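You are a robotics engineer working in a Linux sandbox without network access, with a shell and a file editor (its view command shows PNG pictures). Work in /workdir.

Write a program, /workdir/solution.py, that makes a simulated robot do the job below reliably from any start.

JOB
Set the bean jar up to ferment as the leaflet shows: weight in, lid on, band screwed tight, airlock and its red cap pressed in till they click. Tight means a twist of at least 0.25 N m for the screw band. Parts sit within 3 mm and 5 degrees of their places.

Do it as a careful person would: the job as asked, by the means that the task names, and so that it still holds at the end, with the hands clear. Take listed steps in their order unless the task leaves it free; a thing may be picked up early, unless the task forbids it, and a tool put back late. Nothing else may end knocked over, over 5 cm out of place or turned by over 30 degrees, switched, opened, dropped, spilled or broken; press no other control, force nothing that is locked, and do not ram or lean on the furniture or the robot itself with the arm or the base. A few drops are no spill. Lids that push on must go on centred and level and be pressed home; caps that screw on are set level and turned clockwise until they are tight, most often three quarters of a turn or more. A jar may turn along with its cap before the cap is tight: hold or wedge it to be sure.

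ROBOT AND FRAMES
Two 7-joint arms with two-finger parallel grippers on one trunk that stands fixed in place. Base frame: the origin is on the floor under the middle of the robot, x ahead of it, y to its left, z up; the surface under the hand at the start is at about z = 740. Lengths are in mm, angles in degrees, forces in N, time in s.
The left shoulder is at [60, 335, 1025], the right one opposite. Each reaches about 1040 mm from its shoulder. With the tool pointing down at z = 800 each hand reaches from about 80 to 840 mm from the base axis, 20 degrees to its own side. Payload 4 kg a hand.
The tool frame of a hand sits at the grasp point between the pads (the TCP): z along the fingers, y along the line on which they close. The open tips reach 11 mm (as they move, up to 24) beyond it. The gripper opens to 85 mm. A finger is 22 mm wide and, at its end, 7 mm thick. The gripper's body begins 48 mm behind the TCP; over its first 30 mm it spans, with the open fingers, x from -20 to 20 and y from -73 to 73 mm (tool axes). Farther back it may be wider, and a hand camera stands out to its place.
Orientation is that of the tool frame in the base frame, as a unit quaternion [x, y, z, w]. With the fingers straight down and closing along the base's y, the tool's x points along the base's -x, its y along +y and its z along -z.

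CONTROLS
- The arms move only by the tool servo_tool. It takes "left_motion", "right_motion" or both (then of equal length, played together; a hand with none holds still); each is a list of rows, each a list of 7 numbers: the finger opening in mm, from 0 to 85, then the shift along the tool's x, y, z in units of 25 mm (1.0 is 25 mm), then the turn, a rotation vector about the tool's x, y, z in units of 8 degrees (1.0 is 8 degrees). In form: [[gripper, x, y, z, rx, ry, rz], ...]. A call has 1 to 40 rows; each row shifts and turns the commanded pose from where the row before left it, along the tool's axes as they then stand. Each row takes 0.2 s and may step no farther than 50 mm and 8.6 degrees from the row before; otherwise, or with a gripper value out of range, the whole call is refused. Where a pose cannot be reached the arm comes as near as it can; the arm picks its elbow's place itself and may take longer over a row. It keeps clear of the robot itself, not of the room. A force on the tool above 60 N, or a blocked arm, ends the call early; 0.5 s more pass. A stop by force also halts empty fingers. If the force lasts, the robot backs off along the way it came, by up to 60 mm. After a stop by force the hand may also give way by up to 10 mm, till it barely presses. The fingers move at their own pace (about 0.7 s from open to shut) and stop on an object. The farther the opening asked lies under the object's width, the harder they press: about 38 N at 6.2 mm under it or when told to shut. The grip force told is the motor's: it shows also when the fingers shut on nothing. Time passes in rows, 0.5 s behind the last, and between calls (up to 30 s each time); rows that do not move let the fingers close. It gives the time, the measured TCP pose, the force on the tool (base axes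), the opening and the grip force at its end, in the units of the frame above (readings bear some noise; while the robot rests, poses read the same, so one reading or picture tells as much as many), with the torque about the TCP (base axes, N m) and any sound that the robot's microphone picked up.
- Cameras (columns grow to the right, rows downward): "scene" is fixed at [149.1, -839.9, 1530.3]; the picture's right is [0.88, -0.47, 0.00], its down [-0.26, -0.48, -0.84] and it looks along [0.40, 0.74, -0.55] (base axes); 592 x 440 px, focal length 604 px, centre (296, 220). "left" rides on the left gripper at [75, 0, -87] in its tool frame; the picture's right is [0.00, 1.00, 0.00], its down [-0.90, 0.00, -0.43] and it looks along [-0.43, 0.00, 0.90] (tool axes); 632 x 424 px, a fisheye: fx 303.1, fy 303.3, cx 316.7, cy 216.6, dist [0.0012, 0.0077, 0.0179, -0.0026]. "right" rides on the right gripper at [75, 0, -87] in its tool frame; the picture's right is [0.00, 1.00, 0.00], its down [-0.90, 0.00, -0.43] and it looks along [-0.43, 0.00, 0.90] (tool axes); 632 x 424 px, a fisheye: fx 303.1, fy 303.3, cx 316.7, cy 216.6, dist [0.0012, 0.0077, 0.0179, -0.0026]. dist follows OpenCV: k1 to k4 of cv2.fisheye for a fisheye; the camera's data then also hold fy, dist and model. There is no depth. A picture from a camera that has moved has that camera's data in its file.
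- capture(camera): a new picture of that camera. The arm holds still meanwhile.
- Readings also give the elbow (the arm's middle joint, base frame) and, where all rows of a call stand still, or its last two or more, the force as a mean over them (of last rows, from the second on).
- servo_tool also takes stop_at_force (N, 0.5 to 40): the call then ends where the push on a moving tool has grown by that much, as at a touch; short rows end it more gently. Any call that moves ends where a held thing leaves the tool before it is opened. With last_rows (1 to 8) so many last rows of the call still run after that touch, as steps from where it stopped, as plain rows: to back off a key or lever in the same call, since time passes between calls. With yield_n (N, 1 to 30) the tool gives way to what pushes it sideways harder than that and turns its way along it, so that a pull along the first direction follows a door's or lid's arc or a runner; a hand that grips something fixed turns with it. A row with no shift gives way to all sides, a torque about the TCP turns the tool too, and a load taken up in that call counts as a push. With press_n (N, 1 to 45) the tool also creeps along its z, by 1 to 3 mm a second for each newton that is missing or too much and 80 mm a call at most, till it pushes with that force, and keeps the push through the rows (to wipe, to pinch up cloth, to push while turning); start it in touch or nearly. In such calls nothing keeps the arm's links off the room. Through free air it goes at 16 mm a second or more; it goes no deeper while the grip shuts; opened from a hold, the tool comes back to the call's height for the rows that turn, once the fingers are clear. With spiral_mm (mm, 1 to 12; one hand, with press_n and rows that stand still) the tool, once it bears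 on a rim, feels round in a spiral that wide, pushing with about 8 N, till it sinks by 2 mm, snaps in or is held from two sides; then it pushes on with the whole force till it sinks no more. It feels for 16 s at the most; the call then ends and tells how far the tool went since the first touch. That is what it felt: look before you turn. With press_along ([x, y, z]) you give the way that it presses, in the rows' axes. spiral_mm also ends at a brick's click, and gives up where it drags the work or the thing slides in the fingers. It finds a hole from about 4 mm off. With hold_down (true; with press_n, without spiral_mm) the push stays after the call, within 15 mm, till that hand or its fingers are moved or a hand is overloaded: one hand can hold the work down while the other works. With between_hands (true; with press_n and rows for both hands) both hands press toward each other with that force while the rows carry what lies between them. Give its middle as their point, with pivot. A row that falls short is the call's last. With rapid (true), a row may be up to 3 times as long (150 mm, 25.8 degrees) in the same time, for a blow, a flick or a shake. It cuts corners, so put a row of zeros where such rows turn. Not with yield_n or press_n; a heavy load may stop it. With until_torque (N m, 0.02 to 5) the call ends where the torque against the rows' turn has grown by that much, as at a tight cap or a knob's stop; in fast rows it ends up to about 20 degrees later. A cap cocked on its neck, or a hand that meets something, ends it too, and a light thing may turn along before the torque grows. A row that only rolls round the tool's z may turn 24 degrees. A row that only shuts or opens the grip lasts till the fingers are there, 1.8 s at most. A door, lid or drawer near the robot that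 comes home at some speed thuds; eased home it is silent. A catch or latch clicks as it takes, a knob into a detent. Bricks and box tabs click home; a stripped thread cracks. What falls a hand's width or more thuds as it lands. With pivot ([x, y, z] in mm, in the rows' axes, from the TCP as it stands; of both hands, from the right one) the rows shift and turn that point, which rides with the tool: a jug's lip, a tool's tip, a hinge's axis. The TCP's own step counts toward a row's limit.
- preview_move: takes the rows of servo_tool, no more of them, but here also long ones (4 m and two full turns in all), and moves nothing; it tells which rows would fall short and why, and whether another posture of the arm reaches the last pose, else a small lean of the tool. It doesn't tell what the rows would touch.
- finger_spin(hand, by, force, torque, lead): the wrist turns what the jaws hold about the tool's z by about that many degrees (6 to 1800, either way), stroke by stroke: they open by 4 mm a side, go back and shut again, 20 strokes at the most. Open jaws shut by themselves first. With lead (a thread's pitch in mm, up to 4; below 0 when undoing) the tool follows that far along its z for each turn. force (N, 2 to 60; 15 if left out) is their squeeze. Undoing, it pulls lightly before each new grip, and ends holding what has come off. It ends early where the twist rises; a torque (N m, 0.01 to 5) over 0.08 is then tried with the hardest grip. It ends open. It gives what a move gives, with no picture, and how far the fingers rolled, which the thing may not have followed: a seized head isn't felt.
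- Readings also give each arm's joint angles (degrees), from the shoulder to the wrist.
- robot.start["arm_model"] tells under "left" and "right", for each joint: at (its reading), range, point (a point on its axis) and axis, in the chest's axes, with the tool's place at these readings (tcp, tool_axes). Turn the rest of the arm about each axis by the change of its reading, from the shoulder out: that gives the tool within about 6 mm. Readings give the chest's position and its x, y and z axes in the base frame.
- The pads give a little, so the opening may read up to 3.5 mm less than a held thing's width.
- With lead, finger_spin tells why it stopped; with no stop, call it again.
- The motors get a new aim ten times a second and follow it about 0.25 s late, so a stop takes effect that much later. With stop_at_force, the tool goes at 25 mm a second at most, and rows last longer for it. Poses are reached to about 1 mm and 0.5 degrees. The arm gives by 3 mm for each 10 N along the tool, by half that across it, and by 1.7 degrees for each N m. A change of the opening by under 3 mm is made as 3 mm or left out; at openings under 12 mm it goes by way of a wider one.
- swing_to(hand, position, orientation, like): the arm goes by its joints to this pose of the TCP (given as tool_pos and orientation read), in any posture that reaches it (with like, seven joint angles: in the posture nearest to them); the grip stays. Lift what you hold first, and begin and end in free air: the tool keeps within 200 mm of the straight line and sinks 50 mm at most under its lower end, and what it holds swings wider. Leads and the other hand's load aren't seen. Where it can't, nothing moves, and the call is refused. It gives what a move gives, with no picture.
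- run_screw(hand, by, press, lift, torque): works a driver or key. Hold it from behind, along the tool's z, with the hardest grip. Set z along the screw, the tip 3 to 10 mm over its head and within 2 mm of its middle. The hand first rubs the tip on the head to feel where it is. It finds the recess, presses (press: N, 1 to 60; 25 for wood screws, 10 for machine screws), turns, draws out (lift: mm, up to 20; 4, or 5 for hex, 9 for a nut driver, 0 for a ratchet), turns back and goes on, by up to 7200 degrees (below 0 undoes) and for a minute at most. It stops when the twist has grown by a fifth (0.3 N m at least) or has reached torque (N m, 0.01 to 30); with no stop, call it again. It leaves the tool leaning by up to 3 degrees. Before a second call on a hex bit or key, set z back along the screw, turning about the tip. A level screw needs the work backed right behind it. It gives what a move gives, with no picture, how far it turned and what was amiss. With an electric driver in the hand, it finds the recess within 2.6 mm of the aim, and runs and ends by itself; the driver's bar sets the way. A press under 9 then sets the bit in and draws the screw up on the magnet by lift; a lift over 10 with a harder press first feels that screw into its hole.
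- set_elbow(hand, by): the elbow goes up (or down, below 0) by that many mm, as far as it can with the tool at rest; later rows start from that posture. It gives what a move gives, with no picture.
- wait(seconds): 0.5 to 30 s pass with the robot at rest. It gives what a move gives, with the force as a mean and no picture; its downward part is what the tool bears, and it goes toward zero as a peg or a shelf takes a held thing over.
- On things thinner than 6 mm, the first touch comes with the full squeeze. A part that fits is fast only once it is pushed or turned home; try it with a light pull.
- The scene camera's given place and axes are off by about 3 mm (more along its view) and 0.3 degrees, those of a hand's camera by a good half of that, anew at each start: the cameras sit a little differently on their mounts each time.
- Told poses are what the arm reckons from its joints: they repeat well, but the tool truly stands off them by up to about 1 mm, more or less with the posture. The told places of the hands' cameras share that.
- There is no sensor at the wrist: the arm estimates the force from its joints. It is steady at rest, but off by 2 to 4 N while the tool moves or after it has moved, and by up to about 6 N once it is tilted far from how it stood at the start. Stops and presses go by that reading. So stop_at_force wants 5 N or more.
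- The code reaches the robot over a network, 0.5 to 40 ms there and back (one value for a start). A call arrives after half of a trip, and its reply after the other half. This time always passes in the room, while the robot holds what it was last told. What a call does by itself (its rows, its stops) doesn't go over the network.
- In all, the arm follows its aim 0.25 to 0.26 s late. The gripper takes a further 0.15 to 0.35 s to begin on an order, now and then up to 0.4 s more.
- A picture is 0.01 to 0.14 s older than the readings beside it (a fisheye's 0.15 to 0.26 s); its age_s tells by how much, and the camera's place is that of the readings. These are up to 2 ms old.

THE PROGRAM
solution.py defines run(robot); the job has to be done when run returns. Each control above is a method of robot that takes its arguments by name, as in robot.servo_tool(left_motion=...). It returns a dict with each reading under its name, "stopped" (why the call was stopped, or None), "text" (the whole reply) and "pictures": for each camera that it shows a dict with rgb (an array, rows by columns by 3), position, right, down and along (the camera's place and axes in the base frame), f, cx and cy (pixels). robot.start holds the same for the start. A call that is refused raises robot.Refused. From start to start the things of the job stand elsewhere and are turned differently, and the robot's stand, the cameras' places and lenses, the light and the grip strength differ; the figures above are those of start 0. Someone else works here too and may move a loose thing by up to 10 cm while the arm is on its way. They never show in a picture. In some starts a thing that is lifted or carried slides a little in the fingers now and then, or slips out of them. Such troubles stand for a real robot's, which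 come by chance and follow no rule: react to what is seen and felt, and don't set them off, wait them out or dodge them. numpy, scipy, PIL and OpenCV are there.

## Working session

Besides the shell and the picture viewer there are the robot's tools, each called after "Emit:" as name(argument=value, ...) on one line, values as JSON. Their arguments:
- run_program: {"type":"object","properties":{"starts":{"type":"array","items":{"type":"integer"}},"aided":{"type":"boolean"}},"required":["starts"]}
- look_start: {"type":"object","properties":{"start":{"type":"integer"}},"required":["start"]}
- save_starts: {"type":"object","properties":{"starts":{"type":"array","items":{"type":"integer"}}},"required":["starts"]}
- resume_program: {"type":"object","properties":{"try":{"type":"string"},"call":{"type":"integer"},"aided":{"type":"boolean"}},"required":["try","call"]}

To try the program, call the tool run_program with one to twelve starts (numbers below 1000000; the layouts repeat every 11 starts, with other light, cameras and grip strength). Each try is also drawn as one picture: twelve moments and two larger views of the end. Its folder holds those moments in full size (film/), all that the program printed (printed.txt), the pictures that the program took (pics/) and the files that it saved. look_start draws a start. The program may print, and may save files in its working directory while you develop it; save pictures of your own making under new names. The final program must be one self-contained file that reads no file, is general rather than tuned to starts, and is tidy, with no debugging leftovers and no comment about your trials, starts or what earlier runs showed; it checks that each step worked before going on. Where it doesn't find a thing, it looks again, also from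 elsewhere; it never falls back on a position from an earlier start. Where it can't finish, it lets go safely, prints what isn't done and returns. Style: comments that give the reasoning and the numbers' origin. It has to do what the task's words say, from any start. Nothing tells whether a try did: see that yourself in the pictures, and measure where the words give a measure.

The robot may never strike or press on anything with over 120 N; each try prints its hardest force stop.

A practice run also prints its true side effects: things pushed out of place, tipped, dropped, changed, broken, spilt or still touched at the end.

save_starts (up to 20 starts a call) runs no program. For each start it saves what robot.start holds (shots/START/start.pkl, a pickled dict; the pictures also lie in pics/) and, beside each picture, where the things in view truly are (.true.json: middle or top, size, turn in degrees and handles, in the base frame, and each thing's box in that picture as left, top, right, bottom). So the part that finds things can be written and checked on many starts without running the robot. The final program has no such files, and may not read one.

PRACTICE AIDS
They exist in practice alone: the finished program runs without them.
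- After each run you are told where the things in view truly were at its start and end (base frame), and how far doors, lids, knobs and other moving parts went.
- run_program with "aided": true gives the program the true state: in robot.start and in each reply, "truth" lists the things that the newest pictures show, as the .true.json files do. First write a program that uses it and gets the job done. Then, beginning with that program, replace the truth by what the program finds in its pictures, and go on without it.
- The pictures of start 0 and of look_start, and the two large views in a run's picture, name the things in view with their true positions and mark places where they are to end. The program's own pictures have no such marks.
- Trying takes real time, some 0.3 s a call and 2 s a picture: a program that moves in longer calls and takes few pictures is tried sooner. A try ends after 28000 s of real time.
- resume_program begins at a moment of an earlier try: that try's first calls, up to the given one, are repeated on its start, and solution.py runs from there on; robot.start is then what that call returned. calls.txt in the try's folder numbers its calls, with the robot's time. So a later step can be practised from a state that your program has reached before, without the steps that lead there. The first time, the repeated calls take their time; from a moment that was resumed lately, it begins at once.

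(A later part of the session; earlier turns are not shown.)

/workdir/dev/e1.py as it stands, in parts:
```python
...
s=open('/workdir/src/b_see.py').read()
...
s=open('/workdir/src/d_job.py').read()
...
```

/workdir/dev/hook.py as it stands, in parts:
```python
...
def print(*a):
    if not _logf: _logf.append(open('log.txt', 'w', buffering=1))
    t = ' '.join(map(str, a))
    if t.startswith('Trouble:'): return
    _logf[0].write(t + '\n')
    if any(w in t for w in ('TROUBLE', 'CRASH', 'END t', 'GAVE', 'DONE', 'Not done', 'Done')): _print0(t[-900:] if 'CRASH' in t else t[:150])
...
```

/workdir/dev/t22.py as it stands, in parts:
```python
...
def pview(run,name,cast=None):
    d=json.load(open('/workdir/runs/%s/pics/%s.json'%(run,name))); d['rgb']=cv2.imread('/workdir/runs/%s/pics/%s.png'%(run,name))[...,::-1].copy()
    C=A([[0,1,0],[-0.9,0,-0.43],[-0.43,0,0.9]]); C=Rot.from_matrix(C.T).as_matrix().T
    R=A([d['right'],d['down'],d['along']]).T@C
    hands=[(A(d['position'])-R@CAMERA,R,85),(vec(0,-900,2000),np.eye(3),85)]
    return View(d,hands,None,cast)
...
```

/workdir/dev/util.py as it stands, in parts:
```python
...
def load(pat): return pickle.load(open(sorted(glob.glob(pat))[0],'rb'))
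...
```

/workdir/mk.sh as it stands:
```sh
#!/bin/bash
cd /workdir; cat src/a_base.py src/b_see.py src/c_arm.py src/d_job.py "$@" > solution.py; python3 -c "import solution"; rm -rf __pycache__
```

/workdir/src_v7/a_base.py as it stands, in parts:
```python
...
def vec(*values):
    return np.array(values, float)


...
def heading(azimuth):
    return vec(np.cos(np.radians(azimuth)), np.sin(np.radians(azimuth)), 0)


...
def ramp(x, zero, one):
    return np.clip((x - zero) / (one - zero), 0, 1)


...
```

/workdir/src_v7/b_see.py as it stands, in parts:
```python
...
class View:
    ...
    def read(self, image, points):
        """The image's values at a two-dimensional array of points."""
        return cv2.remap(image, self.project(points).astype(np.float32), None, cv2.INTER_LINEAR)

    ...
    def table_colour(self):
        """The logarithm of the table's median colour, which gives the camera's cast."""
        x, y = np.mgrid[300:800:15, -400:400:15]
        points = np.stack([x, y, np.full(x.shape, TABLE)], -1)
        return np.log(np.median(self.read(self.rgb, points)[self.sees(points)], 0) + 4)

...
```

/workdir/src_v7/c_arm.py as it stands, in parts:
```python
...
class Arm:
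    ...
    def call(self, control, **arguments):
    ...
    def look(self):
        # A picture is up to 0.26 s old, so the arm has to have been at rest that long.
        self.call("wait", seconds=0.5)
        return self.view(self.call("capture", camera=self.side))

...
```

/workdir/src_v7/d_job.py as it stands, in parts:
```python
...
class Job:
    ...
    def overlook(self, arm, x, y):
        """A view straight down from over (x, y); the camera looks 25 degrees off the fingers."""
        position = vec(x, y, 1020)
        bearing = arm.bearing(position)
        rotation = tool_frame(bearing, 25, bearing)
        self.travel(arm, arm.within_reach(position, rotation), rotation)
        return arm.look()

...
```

```bash
cd /workdir && cat src/c_arm.py; cat dev/hook.py
```

```text
# ---------------------------------------------------------------- the arms

UPPER_ARM, FOREARM, WRIST_TO_TCP = 420.8, 314.4, 309.0      # between the joints of the arm's model
REACH = UPPER_ARM + FOREARM - 14            # shoulder to wrist, short of a stretched elbow


def lean_of(rotation):
    return angle(rotation[:, 2], -UP)


def is_level(rotation):
    return lean_of(rotation) > 60


class Chain:
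    """An arm's kinematics, from the robot's own model of it."""

    def __init__(self, model, chest, chest_axes):
        self.at, self.range = np.array(model["at"], float), np.array(model["range"], float)
        self.points = chest + np.array(model["point"], float) @ chest_axes
        self.axes = unit(np.array(model["axis"], float) @ chest_axes)
        self.tcp = chest + np.array(model["tcp"], float) @ chest_axes
        self.tool = Rotation.from_matrix((np.array(model["tool_axes"], float) @ chest_axes).T).as_matrix()
        self.shoulder = self.points[1]
        self.roll_sign = np.sign(self.axes[6] @ self.tool[:, 2])

    def forward(self, joints):
        """The tool's pose, and a point and the axis of each joint."""
        turns = Rotation.from_rotvec(self.axes * np.radians(joints - self.at)[:, None]).as_matrix()
        rotation, origin, points, axes = np.eye(3), np.zeros(3), np.empty((7, 3)), np.empty((7, 3))
        for i in range(7):
            points[i], axes[i] = rotation @ self.points[i] + origin, rotation @ self.axes[i]
            rotation = rotation @ turns[i]
            origin = points[i] - rotation @ self.points[i]
        return rotation @ self.tcp + origin, rotation @ self.tool, points, axes

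    def stretch(self, position, rotation):
        return norm(position - WRIST_TO_TCP * rotation[:, 2] - self.shoulder)

    def elbow(self, position, rotation):
        """The elbow's place when it is 15 degrees off its highest, well clear of the table."""
        line = position - WRIST_TO_TCP * rotation[:, 2] - self.shoulder
        along = (UPPER_ARM ** 2 - FOREARM ** 2 + norm(line) ** 2) / (2 * norm(line))
        line = unit(line)
        out = turn(line, -15 * np.sign(self.shoulder[1])) @ unit(UP - line * line[2])
        return self.shoulder + along * line + np.sqrt(max(UPPER_ARM ** 2 - along ** 2, 0)) * out

    def posture(self, position, rotation):
        """Joint angles for the pose with that elbow, or None. Of the two ways to bend
        the wrist, a level hand takes the one that leaves the last joint more room."""
        if not 255 < self.stretch(position, rotation) < REACH + 4:
            return None
        elbow, joints = self.elbow(position, rotation), vec(0, 40, -15, 100, 0, 30, 0)
        for _ in range(80):
            at, facing, points, axes = self.forward(joints)
            side = unit(np.cross(points[5] - points[1], points[3] - points[1]))
            error = np.r_[position - at, 300 * Rotation.from_matrix(rotation @ facing.T).as_rotvec(),
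                          side @ (elbow - points[3])]
            if np.abs(error).max() < 0.5:
                ways = [(way + 180) % 360 - 180
                        for way in (joints, joints * [1, 1, 1, 1, 1, -1, 1] + [0, 0, 0, 0, 180, 0, 180])]
                joints = min(ways, key=lambda way: abs(way[6 if is_level(rotation) else 4]))
                return joints if abs(joints[5]) < self.range[5, 1] - 3 else None
            jacobian = np.vstack([np.cross(axes, at - points).T, 300 * axes.T,
                                  np.cross(axes, points[3] - points) @ side * (np.arange(7) < 3)])
            change = np.degrees(jacobian.T @ np.linalg.solve(jacobian @ jacobian.T + 100 * np.eye(7), error))
            joints = joints + change * min(1, 25 / np.abs(change).max())
        return None

    def at_ease(self, position, rotation):
        """Whether the pose leaves the elbow and the last joint room to move either way,
        with the wrist still bent as it is with the fingers down."""
        if not 300 < self.stretch(position, rotation) < REACH:
            return False
        joints = self.posture(position, rotation)
        return joints is not None and joints[5] > 15 and abs(joints[6]) < self.range[6, 1] - 13


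class Arm:
    """One arm with its hand and camera. position, rotation and opening are what it was
    last told; rows add to these, not to the measured pose."""

    def __init__(self, robot, readings, side):
        self.robot, self.readings, self.side = robot, readings, side
        self.chain = Chain(robot.start["arm_model"][side], np.array(readings["chest position"], float),
                           np.array(readings["chest axes"], float))
        self.outward = float(np.sign(self.chain.shoulder[1]))
        self.rest = vec(440, 280 * self.outward, 1020), tool_frame(0)       # out of the other arm's way
        self.position, self.rotation, _ = self.measured()
        self.opening = 85.0
        self.level = False                  # whether the wrist is bent for a level hand
        self.mount = self.cast = self.other = None
        self.load = None                    # (shape, its pose in the tool frame) of what is held
        self.lost = None                    # (shape, where it was) of what last slipped out
        self.clicked = False

    def reading(self, name):
        return np.array(self.readings[f"{self.side}_{name}"], float)

    def measured(self):
        return (self.reading("tool_pos"), Rotation.from_quat(self.reading("orientation")).as_matrix(),
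                float(self.reading("gripper_width")))

    def call(self, control, **arguments):
        try:
            reply = getattr(self.robot, control)(**arguments)
        except self.robot.Refused as refusal:
            self.take_over()
            raise Trouble(f"the robot refused a move of the {self.side} arm: {refusal}") from None
        self.readings.update(reply)
        self.clicked |= any(word in str(reply.get("heard")) for word in ("snap", "click"))
        stopped = str(reply["stopped"])
        slipped = "left the tool" in stopped and f"{self.other.side} hand" not in stopped
        if self.load and (slipped or self.measured()[2] < 3):
            self.lost, self.load = (self.load[0], self.holding().centre), None
            self.take_over()
            raise Trouble(f"the {self.lost[0].name} slipped out of the fingers")
        return reply

    def take_over(self):
        """After a call that ended on its own, the arm is told to be where it is."""
        self.position, self.rotation, _ = self.measured()

    def view(self, reply):
        return View(reply["pictures"][self.side], [self.measured(), self.other.measured()], self.mount, self.cast)

    def look(self):
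        # A picture is up to 0.26 s old, so the arm has to have been at rest that long.
        self.call("wait", seconds=0.5)
        return self.view(self.call("capture", camera=self.side))

    def within_reach(self, position, rotation):
        """The position, drawn level toward the shoulder as far as it has to be."""
        while self.chain.stretch(position, rotation) > REACH:
            inward = (self.chain.shoulder - position + WRIST_TO_TCP * rotation[:, 2]) * FLAT
            if norm(inward) < 10:
                break
            position = position + 3 * unit(inward)
        return position

    def roll_to(self, position, rotation):
        """How far to roll about the tool's z on the way to this pose: the way round
        that keeps the last joint within its range."""
        leaned = turn_onto(self.rotation[:, 2], rotation[:, 2]) @ self.rotation
        roll = azimuth_of(leaned.T @ rotation[:, 0])
        goal = self.chain.posture(position, rotation) if abs(roll) > 20 else None
        if goal is None:
            return roll
        now = self.reading("joint angles")
        last = (goal[6] + (0 if goal[5] * now[5] > 0 else 180) + 180) % 360 - 180
        wanted = self.chain.roll_sign * (last - now[6])
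        return min((roll, roll - 360, roll + 360), key=lambda way: abs(way - wanted))

    def course(self, corners, rotation, step=40.0):
        """Poses a row apart through the corners, with the turn spread over the level
        part of the way. A row may turn 8.6 degrees."""
        lean_axis = np.cross(self.rotation[:, 2], rotation[:, 2])
        lean, roll = angle(self.rotation[:, 2], rotation[:, 2]), self.roll_to(corners[-1], rotation)
        corners = [self.position, *corners]
        legs = np.diff(corners, axis=0)
        shares = np.linalg.norm(legs * FLAT, axis=1) + 1e-3 * np.linalg.norm(legs, axis=1) + 1e-9
        shares /= shares.sum()
        poses, done = [], 0.0
        for corner, leg, share in zip(corners, legs, shares):
            rows = int(max(norm(leg) / step, share * np.hypot(lean, roll) / 7.5) + 0.999) or 1
            for part in np.arange(1, rows + 1) / rows:
                t = done + share * part
                facing = turn(lean_axis, lean * t) @ self.rotation @ turn(UP, roll * t)
                poses.append((corner + leg * part, facing))
            done += share
        return poses

    def follow(self, poses, touch=None, pressing=False):
        """Runs through the poses. With touch (N) it ends at a contact and tells whether it did.
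        A hand that is pressing on something is not expected to arrive."""
        for first in range(0, len(poses), 40):
            rows = []
            for position, rotation in poses[first:first + 40]:
                shift = (position - self.position) @ self.rotation / 25
                twist = Rotation.from_matrix(self.rotation.T @ rotation).as_rotvec(degrees=True) / 8
                rows.append([float(value) for value in (self.opening, *shift, *twist)])
                self.position, self.rotation = position, rotation
            arguments = {f"{self.side}_motion": rows, **({"stop_at_force": touch} if touch else {})}
            stopped = self.call("servo_tool", **arguments)["stopped"]
            if stopped:
                self.take_over()
                # The jolt of a click may stop the arm, and so may easing off the part afterwards.
                if (touch and "force" in stopped) or (pressing and self.clicked):
                    return True
                raise Trouble(f"the {self.side} arm was stopped: {stopped}")
        # At 3 mm for 10 N, a push just short of a touch leaves the tool that far behind.
        position, rotation, _ = self.measured()
        off = norm(position - self.position) > 6 or angle(rotation[:, 2], self.rotation[:, 2]) > 4
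        if off and not pressing:
            self.take_over()
            if not touch:
                raise Trouble(f"the {self.side} arm did not get where it was sent")
        return off

    def move(self, position, rotation=None, step=40.0, **options):
        return self.follow(self.course([position], self.rotation if rotation is None else rotation, step), **options)

    def shift(self, by, step=20.0, **options):
        return self.move(self.position + by, step=step, **options)

    def fingers(self, opening):
        """Opens or shuts the hand and gives the width that it came to."""
        self.opening = float(min(opening, 85))
        if opening > 0:
            self.load = None
        self.follow([(self.position, self.rotation)], pressing=True)
        return self.measured()[2]

    def swing(self, position, rotation):
        """To the pose by the joints. Between fingers down and fingers level, rows would
        let the elbow sink onto the table."""
        joints = self.chain.posture(position, rotation)
        if joints is None:
            raise Trouble(f"the {self.side} arm has no posture for its next step")
        reply = self.call("swing_to", hand=self.side, position=position.tolist(), like=joints.tolist(),
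                          orientation=Rotation.from_matrix(rotation).as_quat().tolist())
        self.take_over()
        if reply["stopped"] or norm(self.position - position) > 8:
            raise Trouble(f"the {self.side} arm was stopped in a swing: {reply['stopped']}")
        self.level = is_level(rotation)

    def mind_elbow(self):
        """Rows let the elbow wander round the line from shoulder to wrist; this brings it back up."""
        sag = self.chain.elbow(self.position, self.rotation)[2] - self.reading("elbow")[2]
        if sag > 40:
            self.call("set_elbow", hand=self.side, by=float(sag))

    def holding(self):
        """The pose of what is held, in the base frame."""
        position, rotation, _ = self.measured()
        return Pose(position + rotation @ self.load[1].centre, rotation @ self.load[1].axis)

    def hold(self, shape, pose):
        """Notes what is held. The pads centre it between them and square it to their faces."""
        position, rotation, _ = self.measured()
        between = vec(1, 0, 1)
        self.load = shape, Pose((pose.centre - position) @ rotation * between, unit(pose.axis @ rotation * between))

    def holds(self, shape):
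        return self.load is not None and self.load[0] is shape

    def spans(self, width):
        """Whether the shut fingers have that width between them. It may read 3.5 mm less."""
        return -4 < self.measured()[2] - width < 3

    def boxes(self):
        """The hand and what it holds."""
        boxes = hand_boxes(self.measured()[2])
        if self.load:
            points = self.load[0].cloud(self.load[1])
            boxes = np.vstack([boxes, [[points.min(0), points.max(0)]]])
        return boxes

    def cloud(self):
        position, rotation, opening = self.measured()
        return position + box_points(hand_boxes(opening)) @ rotation.T

    def bearing(self, place):
        return azimuth_of(place - self.chain.shoulder)


def clearance(boxes, position, rotation, points):
    """How near the boxes of a hand at this pose come to any of the points (60 at most)."""
    local = (points - position) @ rotation
    local = local[((local > boxes[:, 0].min(0) - 60) & (local < boxes[:, 1].max(0) + 60)).all(1)]
    if not len(local):
        return 60.0
    outside = np.maximum(boxes[:, :1] - local, local - boxes[:, 1:])
    gaps = np.linalg.norm(np.maximum(outside, 0), axis=2) + np.minimum(outside.max(2), 0)
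    return float(min(gaps.min(), 60.0))


def lowest(boxes, position, rotation):
    """The height of the lowest corner of the boxes."""
    return position[2] + (boxes * rotation[2]).min(1).sum(1).min()


# ======== development hook (not part of the final program)
import pickle as _pk, traceback as _tb, sys as _sys, time as _time
np.set_printoptions(linewidth=250, formatter={'float_kind': lambda x: '%.1f' % x})
_NM = {WEIGHT: 'pickle weight', LID: 'vented lid', BAND: 'screw band', CAP: 'airlock cap', AIRLOCK: 'airlock', JAR: 'bean jar', GROMMET: 'vented lid'}
_S = dict(n=0, truth={}, t=0, calls=0, fits=[])
_logf = []
_print0 = print
def print(*a):
    if not _logf: _logf.append(open('log.txt', 'w', buffering=1))
    t = ' '.join(map(str, a))
    if t.startswith('Trouble:'): return
    _logf[0].write(t + '\n')
    if any(w in t for w in ('TROUBLE', 'CRASH', 'END t', 'GAVE', 'DONE', 'Not done', 'Done')): _print0(t[-900:] if 'CRASH' in t else t[:150])
def _who(k=2, n=2):
    f = _sys._getframe(k); out = []
    while f and len(out) < n:
        nm = f.f_code.co_name
        if not nm.startswith(('_', '<')) and nm not in ('call', 'follow', 'move', 'shift', 'steer'): out.append(nm)
        f = f.f_back
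    return '<'.join(out)
_call0 = Arm.call
def _call(self, control, **a):
    try: r = _call0(self, control, **a)
    except Trouble:
        _S['calls'] += 1; r = self.readings; _S['t'] = r['time']
        print('%6.1f #%d FAILED CALL %s %s %s pos %s w %s | %s | %s' % (_S['t'], _S['calls'], self.side[0], control, _who(n=3), self.reading('tool_pos'), self.measured()[2], (r.get('stopped') or '')[:60], r.get('heard'))); raise
    _S['t'] = r.get('time', _S['t']); _S['calls'] += 1
    tr = r.get('truth')
    if tr and control == 'capture':
        for t in (tr.get('things', tr) if isinstance(tr, dict) else tr): _S['truth'][t['name']] = dict(t, when=_S['n'])
    if (r.get('stopped') and not (a.get('stop_at_force') and 'as was asked' in r['stopped'] and _who(n=1) in ('put_on', 'set_jar_down', 'put_down', 'click_in'))) or r.get('heard') or control in ('finger_spin', 'set_elbow'):
        print('%6.1f #%d %s %s %s pos %s F %s w %s J %s | %s | %s %s' % (_S['t'], _S['calls'], self.side[0], control, _who(), self.reading('tool_pos'), self.reading('contact_force'), self.measured()[2], self.reading('joint angles').round().astype(int).tolist(), (r.get('stopped') or '').replace('the force on the tool changed by as much as was asked', 'TOUCH')[:60], r.get('heard') or '', r.get('fingers rolled') or ''))
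    return r
Arm.call = _call
_look0 = Arm.look
def _look(self):
    v = _look0(self); v.n = _S['n']
    v.truth = {k: t for k, t in _S['truth'].items() if t['when'] == v.n}
    pic = dict(v.picture); pic['rgb'] = cv2.imencode('.png', pic['rgb'])[1]
    _pk.dump(dict(pic=pic, hands=v.hands, mount=self.mount, cast=self.cast, truth=v.truth, who=_who(), side=self.side, load=self.load and (self.load[0].name, tuple(self.load[1]))), open('v%03d.pkl' % v.n, 'wb'))
    _S['n'] += 1
    return v
Arm.look = _look
def _err(shape, f, views):
    t = None
    for v in views: t = getattr(v, 'truth', {}).get(_NM.get(shape), t)
    if not t: return ''
    return 'err %s' % (f.centre - np.array(t['centre'], float)) + (' tt %s' % t['tilt'] if t.get('tilt') not in (0, 90) else '')
_fit0 = fit
def fit(shape, guess, views, shift, tilt, axes=np.eye(3)):
    f = _fit0(shape, guess, views, shift, tilt, axes)
    print('%6.1f   fit%d %-7s %s v%s s %.2f m %.0f c %s d %s tilt %.1f %s' % (_S['t'], len(_S['fits']), shape.name[-7:], _who(), [getattr(v, 'n', -1) for v in views], f.support, f.merit, f.centre, f.centre - guess.centre, angle(f.axis, UP), _err(shape, f, views)))
    _S['fits'].append(dict(shape=[k for k, s in globals().items() if s is shape][0], guess=(guess.centre, guess.axis), views=[getattr(v, 'n', -1) for v in views], eyes=[v.eye for v in views], shift=shift, tilt=tilt, axes=axes, fit=tuple(f), who=_who()))
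    return f
_find0 = Plan.find
def _find(self, shape, *a, **k):
    f = _find0(self, shape, *a, **k)
    if f.support > 0.6 or 'look_closely' not in _who(n=2): print('%6.1f   find %-7s %s s %.2f c %s %s' % (_S['t'], shape.name[-7:], _who(n=2), f.support, f.centre, _err(shape, f, self.views)))
    return f
Plan.find = _find
_plan0 = Job.plan_grasp
def _plan(self, arm, shape, pose, *a):
    t = _time.process_time(); r = _plan0(self, arm, shape, pose, *a)
    print('%6.1f   grasp %s pos %s cam az %.0f lean %.0f askew %.0f width %.0f (%.1f s)' % (_S['t'], shape.name, r[0], azimuth_of(r[1][:, 0]), angle(r[1][:, 2], -UP), angle(pose.axis @ r[1], GRIPS[shape].axis), r[2], _time.process_time() - t))
    return r
Job.plan_grasp = _plan
_shift0 = Arm.shift
def _shift(self, by, *a, **k):
    if _who(n=1) == 'put_on':
        aim = _sys._getframe(1).f_locals['aim'] - _sys._getframe(1).f_locals['nudge']
        before = foot_of(self.load[0], self.holding()) - aim * FLAT
        r = _shift0(self, by, *a, **k)
        if k.get('touch'): print('%6.1f   DESCENT %s foot %s -> %s' % (_S['t'], self.load[0].name, before, foot_of(self.load[0], self.holding()) - aim * FLAT))
        return r
    r = _shift0(self, by, *a, **k)
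    if _who(n=1) == 'press': print('       press', self.reading('tool_pos'), self.reading('contact_force'))
    return r
Arm.shift = _shift
def _init(self, *a):
    Exception.__init__(self, *a); print('%6.1f #%d TROUBLE %s: %s' % (_S['t'], _S['calls'], _who(), a[0]))
Trouble.__init__ = _init
_run0 = run
def run(robot):
    try: _run0(robot)
    except Trouble: pass
    except Exception: print('CRASH', _tb.format_exc()[-1200:])
    finally:
        _pk.dump(_S['fits'], open('fits.pkl', 'wb')); print('END t %.0f calls %d pics %d' % (_S['t'], _S['calls'], _S['n']))
```

```bash
cd /workdir && cat dev/ed.py && ls runs/053_start112/pics | head -40 && ls runs/053_start112/pics | wc -l && cd dev && timeout 500 python3 - <<'E'
from t22 import *
v0=pview('053_start112','000_left'); print('cast',np.exp(v0.cast))
ims=[]
import glob
names=sorted(f.split('/')[-1][:-4] for f in glob.glob('/workdir/runs/053_start112/pics/*_left.png'))
print(names)
for n in names[:6]:
    v=pview('053_start112',n,v0.cast)
    ims.append(np.ascontiguousarray(v.picture['rgb'][...,::-1]))
cv2.imwrite('/workdir/view/d.png',np.vstack([np.hstack(ims[i:i+3]) for i in range(0,6,3)]))
E
```

```text
def sub(f, old, new):
    f='/workdir/src/'+{'a':'a_base.py','b':'b_see.py','c':'c_arm.py','d':'d_job.py'}[f]
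    s=open(f).read(); assert s.count(old)==1, (f,old,s.count(old)); open(f,'w').write(s.replace(old,new))
def between(f, start, end, new):
    f='/workdir/src/'+{'a':'a_base.py','b':'b_see.py','c':'c_arm.py','d':'d_job.py'}[f]
    s=open(f).read(); assert s.count(start)==1,(start,s.count(start)); i=s.index(start); j=s.index(end,i+1); open(f,'w').write(s[:i]+new+s[j:])
000_left.json
000_left.png
000_right.json
000_right.png
000_scene.json
000_scene.png
004_left.json
004_left.png
008_right.json
008_right.png
013_right.json
013_right.png
017_right.json
017_right.png
026_right.json
026_right.png
029_right.json
029_right.png
033_right.json
033_right.png
036_right.json
036_right.png
045_right.json
045_right.png
053_right.json
053_right.png
057_right.json
057_right.png
060_right.json
060_right.png
064_right.json
064_right.png
070_left.json
070_left.png
073_left.json
073_left.png
079_left.json
079_left.png
083_left.json
083_left.png
318
cast [166.18 157.67 140.54]
['000_left', '004_left', '070_left', '073_left', '079_left', '083_left', '087_left', '091_left', '102_left', '105_left', '108_left', '112_left', '115_left', '119_left', '122_left', '126_left', '129_left', '132_left', '136_left', '139_left', '153_left', '156_left', '160_left', '163_left', '166_left', '170_left', '173_left', '176_left', '180_left', '183_left', '186_left', '189_left', '193_left', '196_left', '199_left', '202_left', '210_left', '213_left', '216_left', '220_left', '223_left', '226_left', '230_left', '233_left', '236_left', '239_left', '243_left', '246_left', '249_left', '252_left', '256_left', '259_left', '262_left', '265_left', '268_left', '272_left', '275_left', '278_left', '286_left', '289_left', '292_left', '295_left', '298_left', '302_left', '305_left', '308_left', '311_left', '314_left', '318_left', '321_left',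 '324_left', '327_left', '330_left', '333_left', '337_left', '340_left', '343_left', '346_left', '353_left', '357_left', '360_left', '363_left', '366_left', '369_left', '372_left', '376_left', '379_left', '382_left', '385_left', '388_left', '396_left', '399_left', '402_left', '405_left', '408_left', '414_left', '417_left', '420_left', '423_left', '426_left', '429_left', '432_left', '440_left', '443_left', '446_left', '449_left', '452_left', '455_left', '459_left', '462_left', '465_left', '468_left', '471_left', '474_left', '477_left', '480_left', '484_left', '487_left', '490_left', '493_left', '496_left', '499_left', '506_left', '510_left', '513_left', '516_left', '519_left', '522_left', '525_left', '528_left', '531_left', '535_left', '538_left', '541_left', '544_left', '547_left']
```

View /workdir/view/d.png

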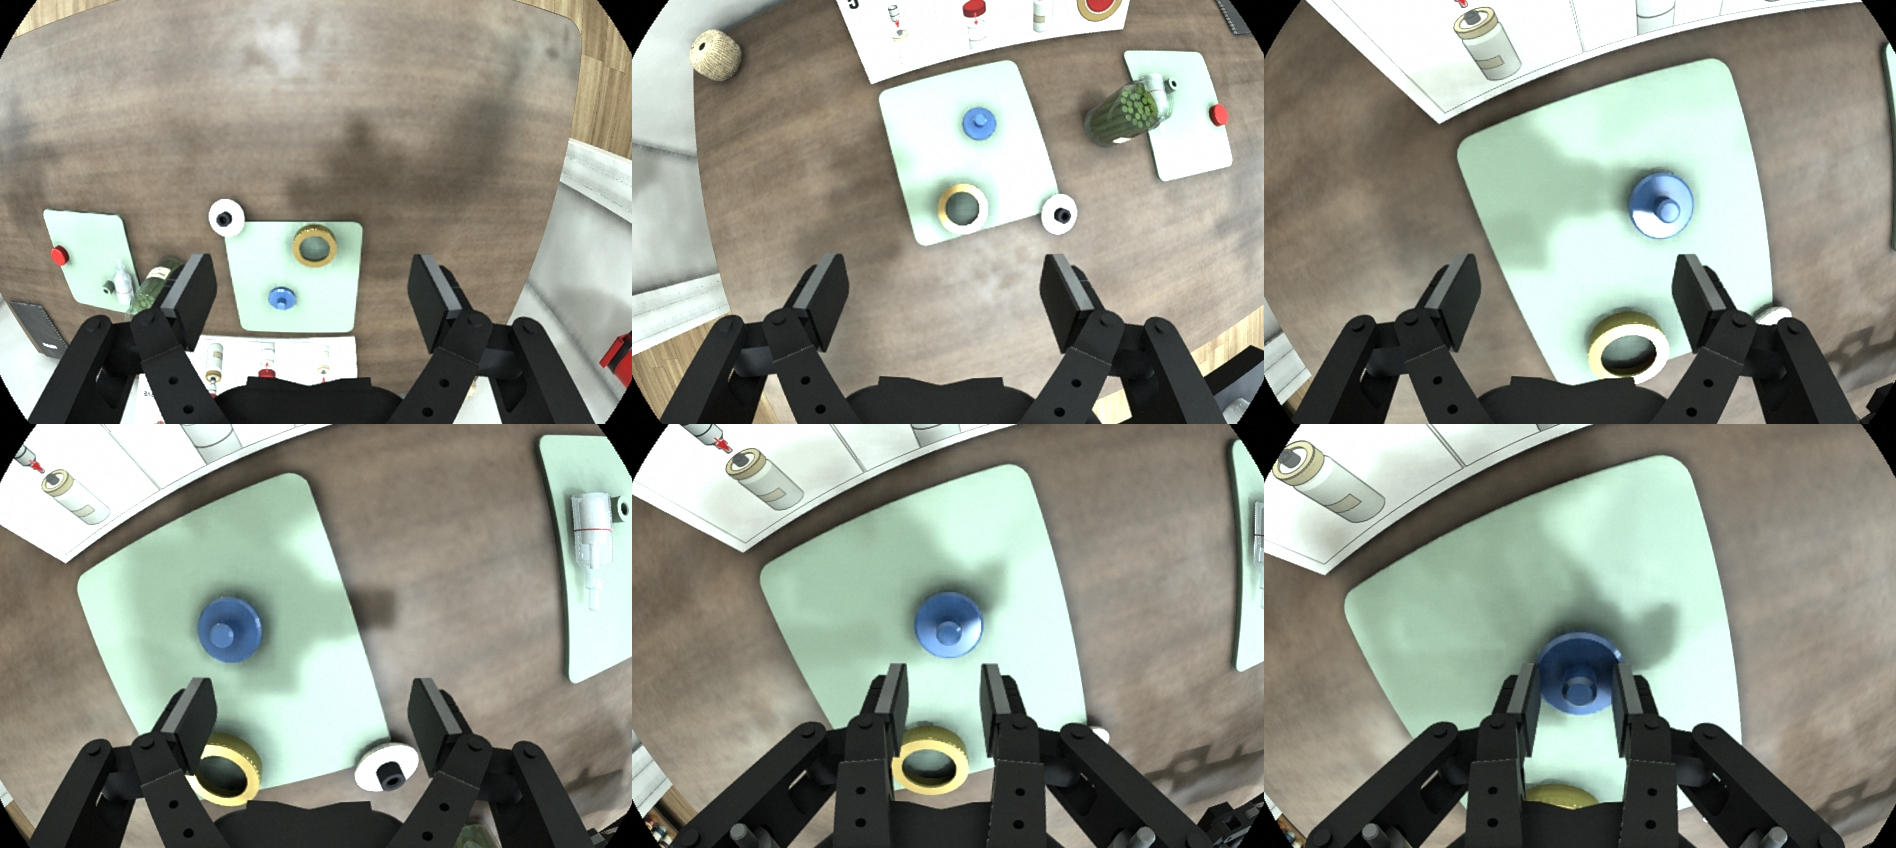

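```bash
cd /workdir/dev && timeout 550 python3 - <<'E'
from t22 import *
import glob
v0=pview('053_start112','000_left')
ims=[]
for n in ('000_left','004_left','108_left','112_left','115_left','119_left'):
    v=pview('053_start112',n,v0.cast)
    a=np.ascontiguousarray(v.picture['rgb'][...,::-1])
    m=ramp(v.rgb.min(-1),235,250)
    b=(np.dstack([m,v.colours['board'],v.colours['pale']])*255).astype(np.uint8)
    ims.append(np.vstack([a,b]))
    P=vec(627,19,754)+A([[17*heading(a) for a in range(0,360,60)]])
    print(n,v.read(v.rgb,P)[0].round().tolist())
im=np.hstack(ims[:4]); cv2.imwrite('/workdir/view/d.png',cv2.resize(im,None,fx=.78,fy=.78,interpolation=cv2.INTER_AREA))
E
```

```text
000_left [[253.0, 254.0, 254.0], [255.0, 255.0, 255.0], [255.0, 255.0, 255.0], [254.0, 255.0, 255.0], [252.0, 252.0, 253.0], [242.0, 244.0, 245.0]]
004_left [[255.0, 255.0, 255.0], [254.0, 255.0, 255.0], [255.0, 255.0, 255.0], [255.0, 255.0, 255.0], [250.0, 249.0, 248.0], [255.0, 255.0, 255.0]]
108_left [[255.0, 255.0, 255.0], [254.0, 255.0, 255.0], [255.0, 255.0, 255.0], [255.0, 255.0, 254.0], [251.0, 252.0, 252.0], [254.0, 254.0, 255.0]]
112_left [[255.0, 255.0, 255.0], [255.0, 255.0, 255.0], [255.0, 255.0, 255.0], [254.0, 255.0, 254.0], [254.0, 255.0, 255.0], [251.0, 253.0, 253.0]]
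115_left [[251.0, 252.0, 252.0], [255.0, 255.0, 255.0], [253.0, 253.0, 253.0], [255.0, 254.0, 255.0], [254.0, 254.0, 254.0], [231.0, 233.0, 234.0]]
119_left [[255.0, 254.0, 254.0], [249.0, 249.0, 249.0], [42.0, 47.0, 48.0], [255.0, 255.0, 255.0], [145.0, 138.0, 126.0], [82.0, 81.0, 78.0]]
```

View /workdir/view/d.png

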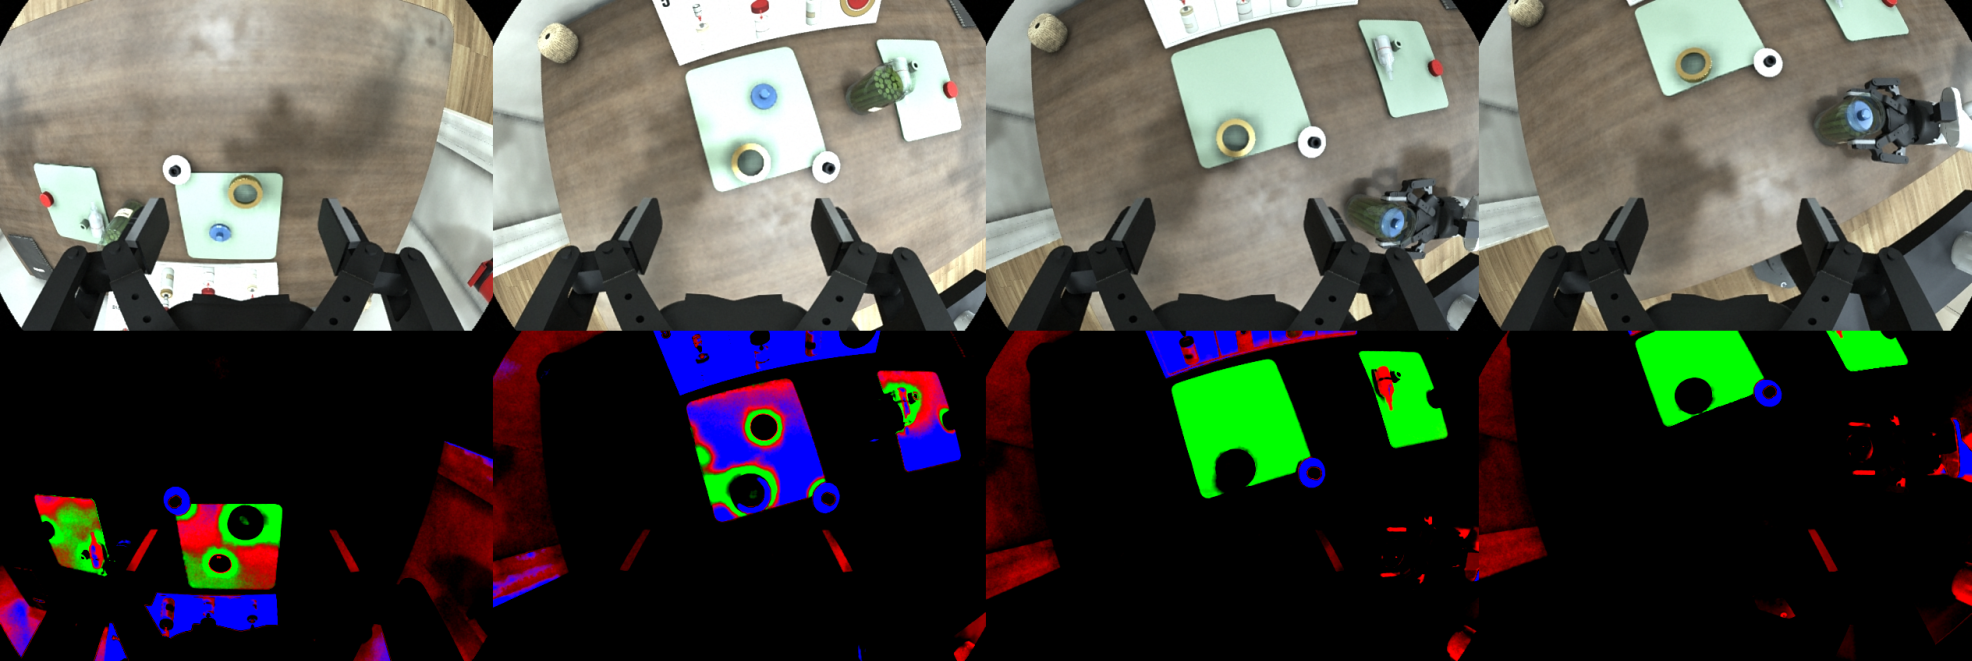

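```bash
cd /workdir/dev && timeout 550 python3 - <<'E'
from t22 import *
import glob
names=sorted(f.split('/')[-1][:-4] for f in glob.glob('/workdir/runs/053_start112/pics/*_left.png'))
for n in names[:75]:
    d=json.load(open('/workdir/runs/053_start112/pics/%s.json'%n))
    v=pview('053_start112',n,None)
    rgb=v.picture['rgb']
    print(n,np.round(d['position']),'table',np.exp(v.cast).round(),'mean',rgb.mean().round(1),'median',np.median(rgb),'clipped %.3f'%(rgb.min(2)>245).mean(), 'palm',rgb[395:420,280:350].mean().round(1), d.get('age_s'))
E
cat /workdir/runs/053_start112/pics/004_left.json
```

```text
000_left [ 448.  143. 1117.] table [166. 158. 141.] mean 138.6 median 144.0 clipped 0.035 palm 28.4 0.175
004_left [ 669.  162. 1131.] table [197. 190. 177.] mean 151.3 median 156.0 clipped 0.108 palm 43.5 0.179
070_left [824. 129. 940.] table [169. 162. 149.] mean 145.2 median 139.0 clipped 0.082 palm 43.6 0.168
073_left [788.  25. 940.] table [161. 157. 145.] mean 142.2 median 143.0 clipped 0.075 palm 39.6 0.166
079_left [822.  72. 935.] table [152. 146. 134.] mean 135.9 median 137.0 clipped 0.034 palm 37.0 0.155
083_left [830.  69. 880.] table [156. 150. 136.] mean 135.3 median 143.0 clipped 0.028 palm 35.0 0.176
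087_left [822.  73. 936.] table [159. 152. 140.] mean 140.4 median 144.0 clipped 0.068 palm 35.3 0.155
091_left [ 496.  -44. 1023.] table [134. 127. 114.] mean 101.5 median 105.0 clipped 0.017 palm 22.6 0.165
102_left [ 472. -106. 1054.] table [138. 129. 113.] mean 115.5 median 114.0 clipped 0.049 palm 31.6 0.167
105_left [ 545.  -25. 1054.] table [141. 133. 120.] mean 119.8 median 118.0 clipped 0.038 palm 32.9 0.166
108_left [ 629.  161. 1131.] table [140. 134. 124.] mean 117.0 median 114.0 clipped 0.022 palm 31.3 0.174
112_left [ 488.  159. 1131.] table [135. 126. 111.] mean 113.8 median 114.0 clipped 0.006 palm 33.5 0.164
115_left [ 410.  243. 1130.] table [140. 130. 113.] mean 116.1 median 120.0 clipped 0.003 palm 33.7 0.182
119_left [ 408.  536. 1130.] table [153. 142. 123.] mean 126.2 median 132.0 clipped 0.015 palm 38.8 0.157
122_left [ 690.  457. 1132.] table [166. 161. 151.] mean 125.1 median 130.0 clipped 0.044 palm 26.8 0.158
126_left [ 748.  142. 1132.] table [172. 166. 153.] mean 143.6 median 141.0 clipped 0.099 palm 39.3 0.178
129_left [ 625.  -16. 1131.] table [139. 134. 122.] mean 124.0 median 118.0 clipped 0.072 palm 34.4 0.163
132_left [ 462.  -20. 1130.] table [133. 123. 108.] mean 119.4 median 112.0 clipped 0.055 palm 36.6 0.163
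136_left [665. -67. 928.] table [144. 137. 123.] mean 118.6 median 121.0 clipped 0.009 palm 30.4 0.174
139_left [719.  29. 928.] table [150. 144. 130.] mean 129.6 median 140.0 clipped 0.020 palm 34.3 0.183
153_left [ 629.  162. 1131.] table [162. 156. 145.] mean 129.5 median 129.0 clipped 0.028 palm 34.7 0.173
156_left [ 488.  158. 1131.] table [149. 141. 128.] mean 122.0 median 123.0 clipped 0.003 palm 35.2 0.152
160_left [ 410.  242. 1131.] table [137. 128. 113.] mean 113.3 median 117.0 clipped 0.002 palm 31.9 0.164
163_left [ 406.  536. 1132.] table [140. 129. 112.] mean 117.3 median 122.0 clipped 0.011 palm 35.5 0.155
166_left [ 690.  456. 1131.] table [167. 162. 151.] mean 125.1 median 130.0 clipped 0.043 palm 26.8 0.183
170_left [ 750.  143. 1130.] table [180. 173. 160.] mean 149.3 median 152.0 clipped 0.127 palm 41.1 0.153
173_left [ 627.  -15. 1130.] table [158. 152. 139.] mean 136.4 median 135.0 clipped 0.080 palm 38.1 0.171
176_left [ 464.  -20. 1130.] table [157. 147. 129.] mean 135.5 median 135.0 clipped 0.044 palm 36.6 0.165
180_left [ 644. -224.  940.] table [142. 137. 125.] mean 123.0 median 122.0 clipped 0.010 palm 29.5 0.156
183_left [ 715. -139.  941.] table [154. 148. 136.] mean 130.4 median 126.0 clipped 0.040 palm 30.5 0.165
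186_left [ 780. -153.  945.] table [172. 165. 153.] mean 144.8 median 139.0 clipped 0.116 palm 36.3 0.181
189_left [ 712. -240.  945.] table [158. 165. 153.] mean 137.1 median 134.0 clipped 0.035 palm 33.5 0.163
193_left [ 590. -282.  942.] table [156. 152. 136.] mean 129.9 median 123.0 clipped 0.011 palm 31.6 0.168
196_left [ 507. -226.  898.] table [141. 127. 109.] mean 118.2 median 111.0 clipped 0.005 palm 31.0 0.153
199_left [779. 111. 929.] table [164. 160. 147.] mean 132.9 median 142.0 clipped 0.007 palm 34.9 0.177
202_left [804. 218. 930.] table [154. 149. 139.] mean 119.2 median 113.0 clipped 0.003 palm 27.1 0.176
210_left [ 628.  163. 1132.] table [157. 151. 140.] mean 125.4 median 125.0 clipped 0.026 palm 33.1 0.18
213_left [ 487.  160. 1131.] table [141. 133. 120.] mean 115.2 median 116.0 clipped 0.003 palm 32.6 0.152
216_left [ 407.  243. 1131.] table [145. 135. 119.] mean 119.8 median 124.0 clipped 0.003 palm 34.3 0.152
220_left [ 405.  536. 1130.] table [139. 128. 111.] mean 116.2 median 121.0 clipped 0.010 palm 35.1 0.169
223_left [ 688.  458. 1132.] table [172. 168. 156.] mean 129.8 median 135.0 clipped 0.047 palm 28.3 0.169
226_left [ 748.  143. 1134.] table [157. 150. 139.] mean 133.6 median 132.0 clipped 0.085 palm 34.2 0.174
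230_left [ 625.  -15. 1132.] table [159. 152. 139.] mean 136.4 median 135.0 clipped 0.080 palm 38.1 0.181
233_left [ 462.  -19. 1131.] table [144. 134. 118.] mean 125.0 median 123.0 clipped 0.041 palm 32.6 0.171
236_left [ 884.   84. 1035.] table [235. 258. 257.] mean 176.6 median 223.0 clipped 0.382 palm 43.3 0.159
239_left [ 909.  190. 1034.] table [167. 164. 153.] mean 164.0 median 180.0 clipped 0.291 palm 38.5 0.159
243_left [ 764. -137.  946.] table [185. 179. 169.] mean 146.2 median 134.0 clipped 0.138 palm 40.6 0.18
246_left [ 697. -224.  946.] table [162. 180. 164.] mean 136.0 median 130.0 clipped 0.050 palm 35.6 0.162
249_left [ 698. -233.  950.] table [161. 162. 150.] mean 139.5 median 136.0 clipped 0.039 palm 34.8 0.173
252_left [ 766. -147.  950.] table [166. 157. 148.] mean 141.1 median 136.0 clipped 0.103 palm 34.7 0.163
256_left [ 577. -272.  946.] table [153. 145. 130.] mean 129.0 median 121.0 clipped 0.010 palm 31.5 0.171
259_left [ 494. -217.  900.] table [141. 128. 111.] mean 120.6 median 114.0 clipped 0.008 palm 31.8 0.174
262_left [ 652. -224.  944.] table [142. 138. 128.] mean 124.9 median 124.0 clipped 0.013 palm 29.8 0.168
265_left [ 722. -139.  944.] table [162. 154. 143.] mean 135.7 median 131.0 clipped 0.055 palm 32.4 0.157
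268_left [ 779. -154.  949.] table [177. 169. 158.] mean 147.8 median 143.0 clipped 0.123 palm 37.9 0.166
272_left [ 711. -240.  949.] table [165. 172. 158.] mean 142.7 median 140.0 clipped 0.044 palm 35.9 0.158
275_left [ 685. -186.  945.] table [154. 149. 138.] mean 134.8 median 134.0 clipped 0.008 palm 31.7 0.151
278_left [ 628. -103.  900.] table [145. 140. 129.] mean 111.0 median 103.0 clipped 0.002 palm 26.9 0.156
286_left [ 629.  161. 1130.] table [151. 145. 135.] mean 120.4 median 120.0 clipped 0.021 palm 31.5 0.159
289_left [ 488.  158. 1130.] table [142. 135. 122.] mean 116.1 median 117.0 clipped 0.003 palm 32.9 0.168
292_left [ 409.  242. 1131.] table [142. 133. 117.] mean 117.5 median 121.0 clipped 0.003 palm 33.1 0.18
295_left [ 407.  535. 1132.] table [149. 137. 119.] mean 124.9 median 130.0 clipped 0.014 palm 38.7 0.158
298_left [ 690.  456. 1132.] table [166. 161. 151.] mean 125.3 median 130.0 clipped 0.043 palm 26.9 0.17
302_left [ 750.  142. 1130.] table [161. 154. 142.] mean 135.8 median 134.0 clipped 0.088 palm 35.4 0.17
305_left [ 627.  -16. 1129.] table [163. 156. 142.] mean 139.8 median 140.0 clipped 0.082 palm 39.4 0.164
308_left [ 463.  -20. 1129.] table [146. 137. 120.] mean 126.3 median 125.0 clipped 0.040 palm 33.2 0.164
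311_left [ 701. -222.  940.] table [172. 191. 172.] mean 143.5 median 138.0 clipped 0.057 palm 38.4 0.152
314_left [ 767. -135.  940.] table [175. 171. 163.] mean 139.4 median 126.0 clipped 0.120 palm 37.2 0.176
318_left [ 709. -140.  940.] table [161. 154. 142.] mean 135.1 median 131.0 clipped 0.043 palm 32.5 0.163
321_left [ 638. -223.  939.] table [137. 132. 120.] mean 119.0 median 118.0 clipped 0.003 palm 28.9 0.162
324_left [ 710. -240.  944.] table [154. 161. 149.] mean 135.0 median 132.0 clipped 0.031 palm 32.7 0.178
327_left [ 778. -154.  944.] table [170. 165. 155.] mean 143.4 median 138.0 clipped 0.112 palm 35.8 0.169
330_left [ 765. -133.  940.] table [170. 164. 153.] mean 137.7 median 124.0 clipped 0.112 palm 36.0 0.176
333_left [ 699. -219.  940.] table [154. 171. 154.] mean 130.2 median 123.0 clipped 0.035 palm 33.1 0.166
337_left [782. 136. 930.] table [173. 169. 156.] mean 138.2 median 146.0 clipped 0.011 palm 35.4 0.158
{"position": [669.2, 162.1, 1131.1], "right": [-0.2743, -0.9616, -0.0004], "down": [-0.9616, 0.2743, 0.0061], "along": [-0.0057, 0.002, -1.0], "f": 303.1, "cx": 316.7, "cy": 216.6, "fy": 303.3, "dist": [0.0012, 0.0077, 0.0179, -0.0026], "model": "fisheye", "age_s": 0.179}
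```

```bash
cd /workdir && cat > dev/expo.py <<'E'

def run(robot):
    job = Job(robot)
    for arm, first in job.first_views.items():
        arm.cast = first.cast
        print(arm.side, 'first', np.exp(first.cast).round())
        for x in (640, 600):
            v = job.overlook(arm, x, 170 * arm.outward)
            out = []
            for k in range(9):
                out.append('%.0f:%.0f/%.0f' % (arm.readings['time'], np.exp(v.table_colour()[1]), v.picture['rgb'].mean()))
                if k > 3: arm.call('wait', seconds=3)
                v = arm.look()
            print(arm.side, x, ' '.join(out))
E
./mk.sh dev/expo.py
```

```text
(no output)
```

Emit:
run_program(starts=[112,1045])

```text
start 112: the program ran to its end; ended at 124 s after 104 calls; force stops 0; side effects: none; picture: runs/059_start112/film.png
truly, at the start (base frame, mm): bean jar middle [729.0, -91.0, 807.0], turned -74.0 degrees; pickle weight middle [770.0, 90.0, 761.0], turned -16.0 degrees; vented lid middle [627.0, 19.0, 756.0], turned -161.0 degrees; screw band middle [669.0, 142.0, 757.0], turned 18.0 degrees; airlock middle [743.0, -195.0, 764.0], turned -109.0 degrees; airlock cap middle [708.0, -350.0, 755.0], turned 172.0 degrees; pale green board middle [746.0, 110.0, 744.0], turned -90.0 degrees
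truly, at the end (base frame, mm): bean jar middle [729.0, -91.0, 807.0], turned -74.0 degrees; pickle weight middle [770.0, 90.0, 761.0], turned -16.0 degrees; vented lid middle [627.0, 19.0, 756.0], turned -161.0 degrees; screw band middle [669.0, 142.0, 757.0], turned 18.0 degrees; airlock middle [743.0, -195.0, 764.0], turned -109.0 degrees; airlock cap middle [708.0, -350.0, 755.0], turned 172.0 degrees; pale green board middle [746.0, 110.0, 744.0], turned -90.0 degrees; pale green peg board middle [730.0, -272.0, 754.0], turned -94.0 degrees; fermenting leaflet middle [977.0, 8.0, 873.0], turned -88.0 degrees
left first [166. 158. 141.]
left 640 6:190/151 7:149/122 8:152/124 9:152/123 10:155/126 15:164/133 20:157/128 24:165/134 29:165/134
left 600 35:159/128 36:163/131 37:173/139 38:159/128 39:149/120 44:158/127 48:152/122 53:149/119 57:155/124
right first [102.  85.  72.]
right 640 68:89/74 69:85/71 70:85/70 71:86/72 72:88/74 77:82/68 81:84/70 86:83/69 90:80/67
right 600 97:84/68 98:87/70 99:86/70 100:88/72 101:86/70 106:81/66 110:88/72 115:81/66 119:79/64

start 1045: the program ran to its end; ended at 124 s after 104 calls; force stops 0; side effects: none; picture: runs/059_start1045/film.png
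truly, at the start (base frame, mm): bean jar middle [660.0, -24.0, 807.0], turned -70.0 degrees; pickle weight middle [619.0, 216.0, 761.0], turned -174.0 degrees; vented lid middle [674.0, 282.0, 759.0], turned 83.0 degrees; screw band middle [584.0, 119.0, 755.0], turned -170.0 degrees; airlock middle [653.0, -143.0, 764.0], turned -107.0 degrees; airlock cap middle [732.0, -229.0, 755.0], turned -171.0 degrees; pale green board middle [698.0, 182.0, 744.0], turned -99.0 degrees; pale green peg board middle [685.0, -196.0, 754.0], turned -95.0 degrees
truly, at the end (base frame, mm): bean jar middle [660.0, -24.0, 807.0], turned -70.0 degrees; pickle weight middle [619.0, 216.0, 761.0], turned -174.0 degrees; vented lid middle [674.0, 282.0, 759.0], turned 83.0 degrees; screw band middle [584.0, 119.0, 755.0], turned -170.0 degrees; airlock middle [653.0, -143.0, 764.0], turned -107.0 degrees; airlock cap middle [732.0, -229.0, 755.0], turned -171.0 degrees; pale green peg board middle [685.0, -196.0, 754.0], turned -95.0 degrees; pale green board middle [698.0, 182.0, 744.0], turned -99.0 degrees; fermenting leaflet middle [959.0, 61.0, 873.0], turned -90.0 degrees
left first [153. 127. 117.]
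left 640 6:135/121 7:119/108 8:127/115 9:126/114 10:123/110 15:114/102 20:123/111 24:121/109 29:128/116
left 600 35:135/119 36:131/115 37:124/109 38:125/111 39:128/113 44:116/102 48:122/107 53:129/114 58:113/98
right first [127. 103.  91.]
right 640 68:116/102 69:111/98 70:104/91 72:106/93 72:99/87 77:109/96 82:102/90 86:99/87 91:95/83
right 600 97:102/89 98:97/84 99:95/83 100:104/91 102:97/85 106:96/83 111:106/93 115:102/89 120:102/89
```

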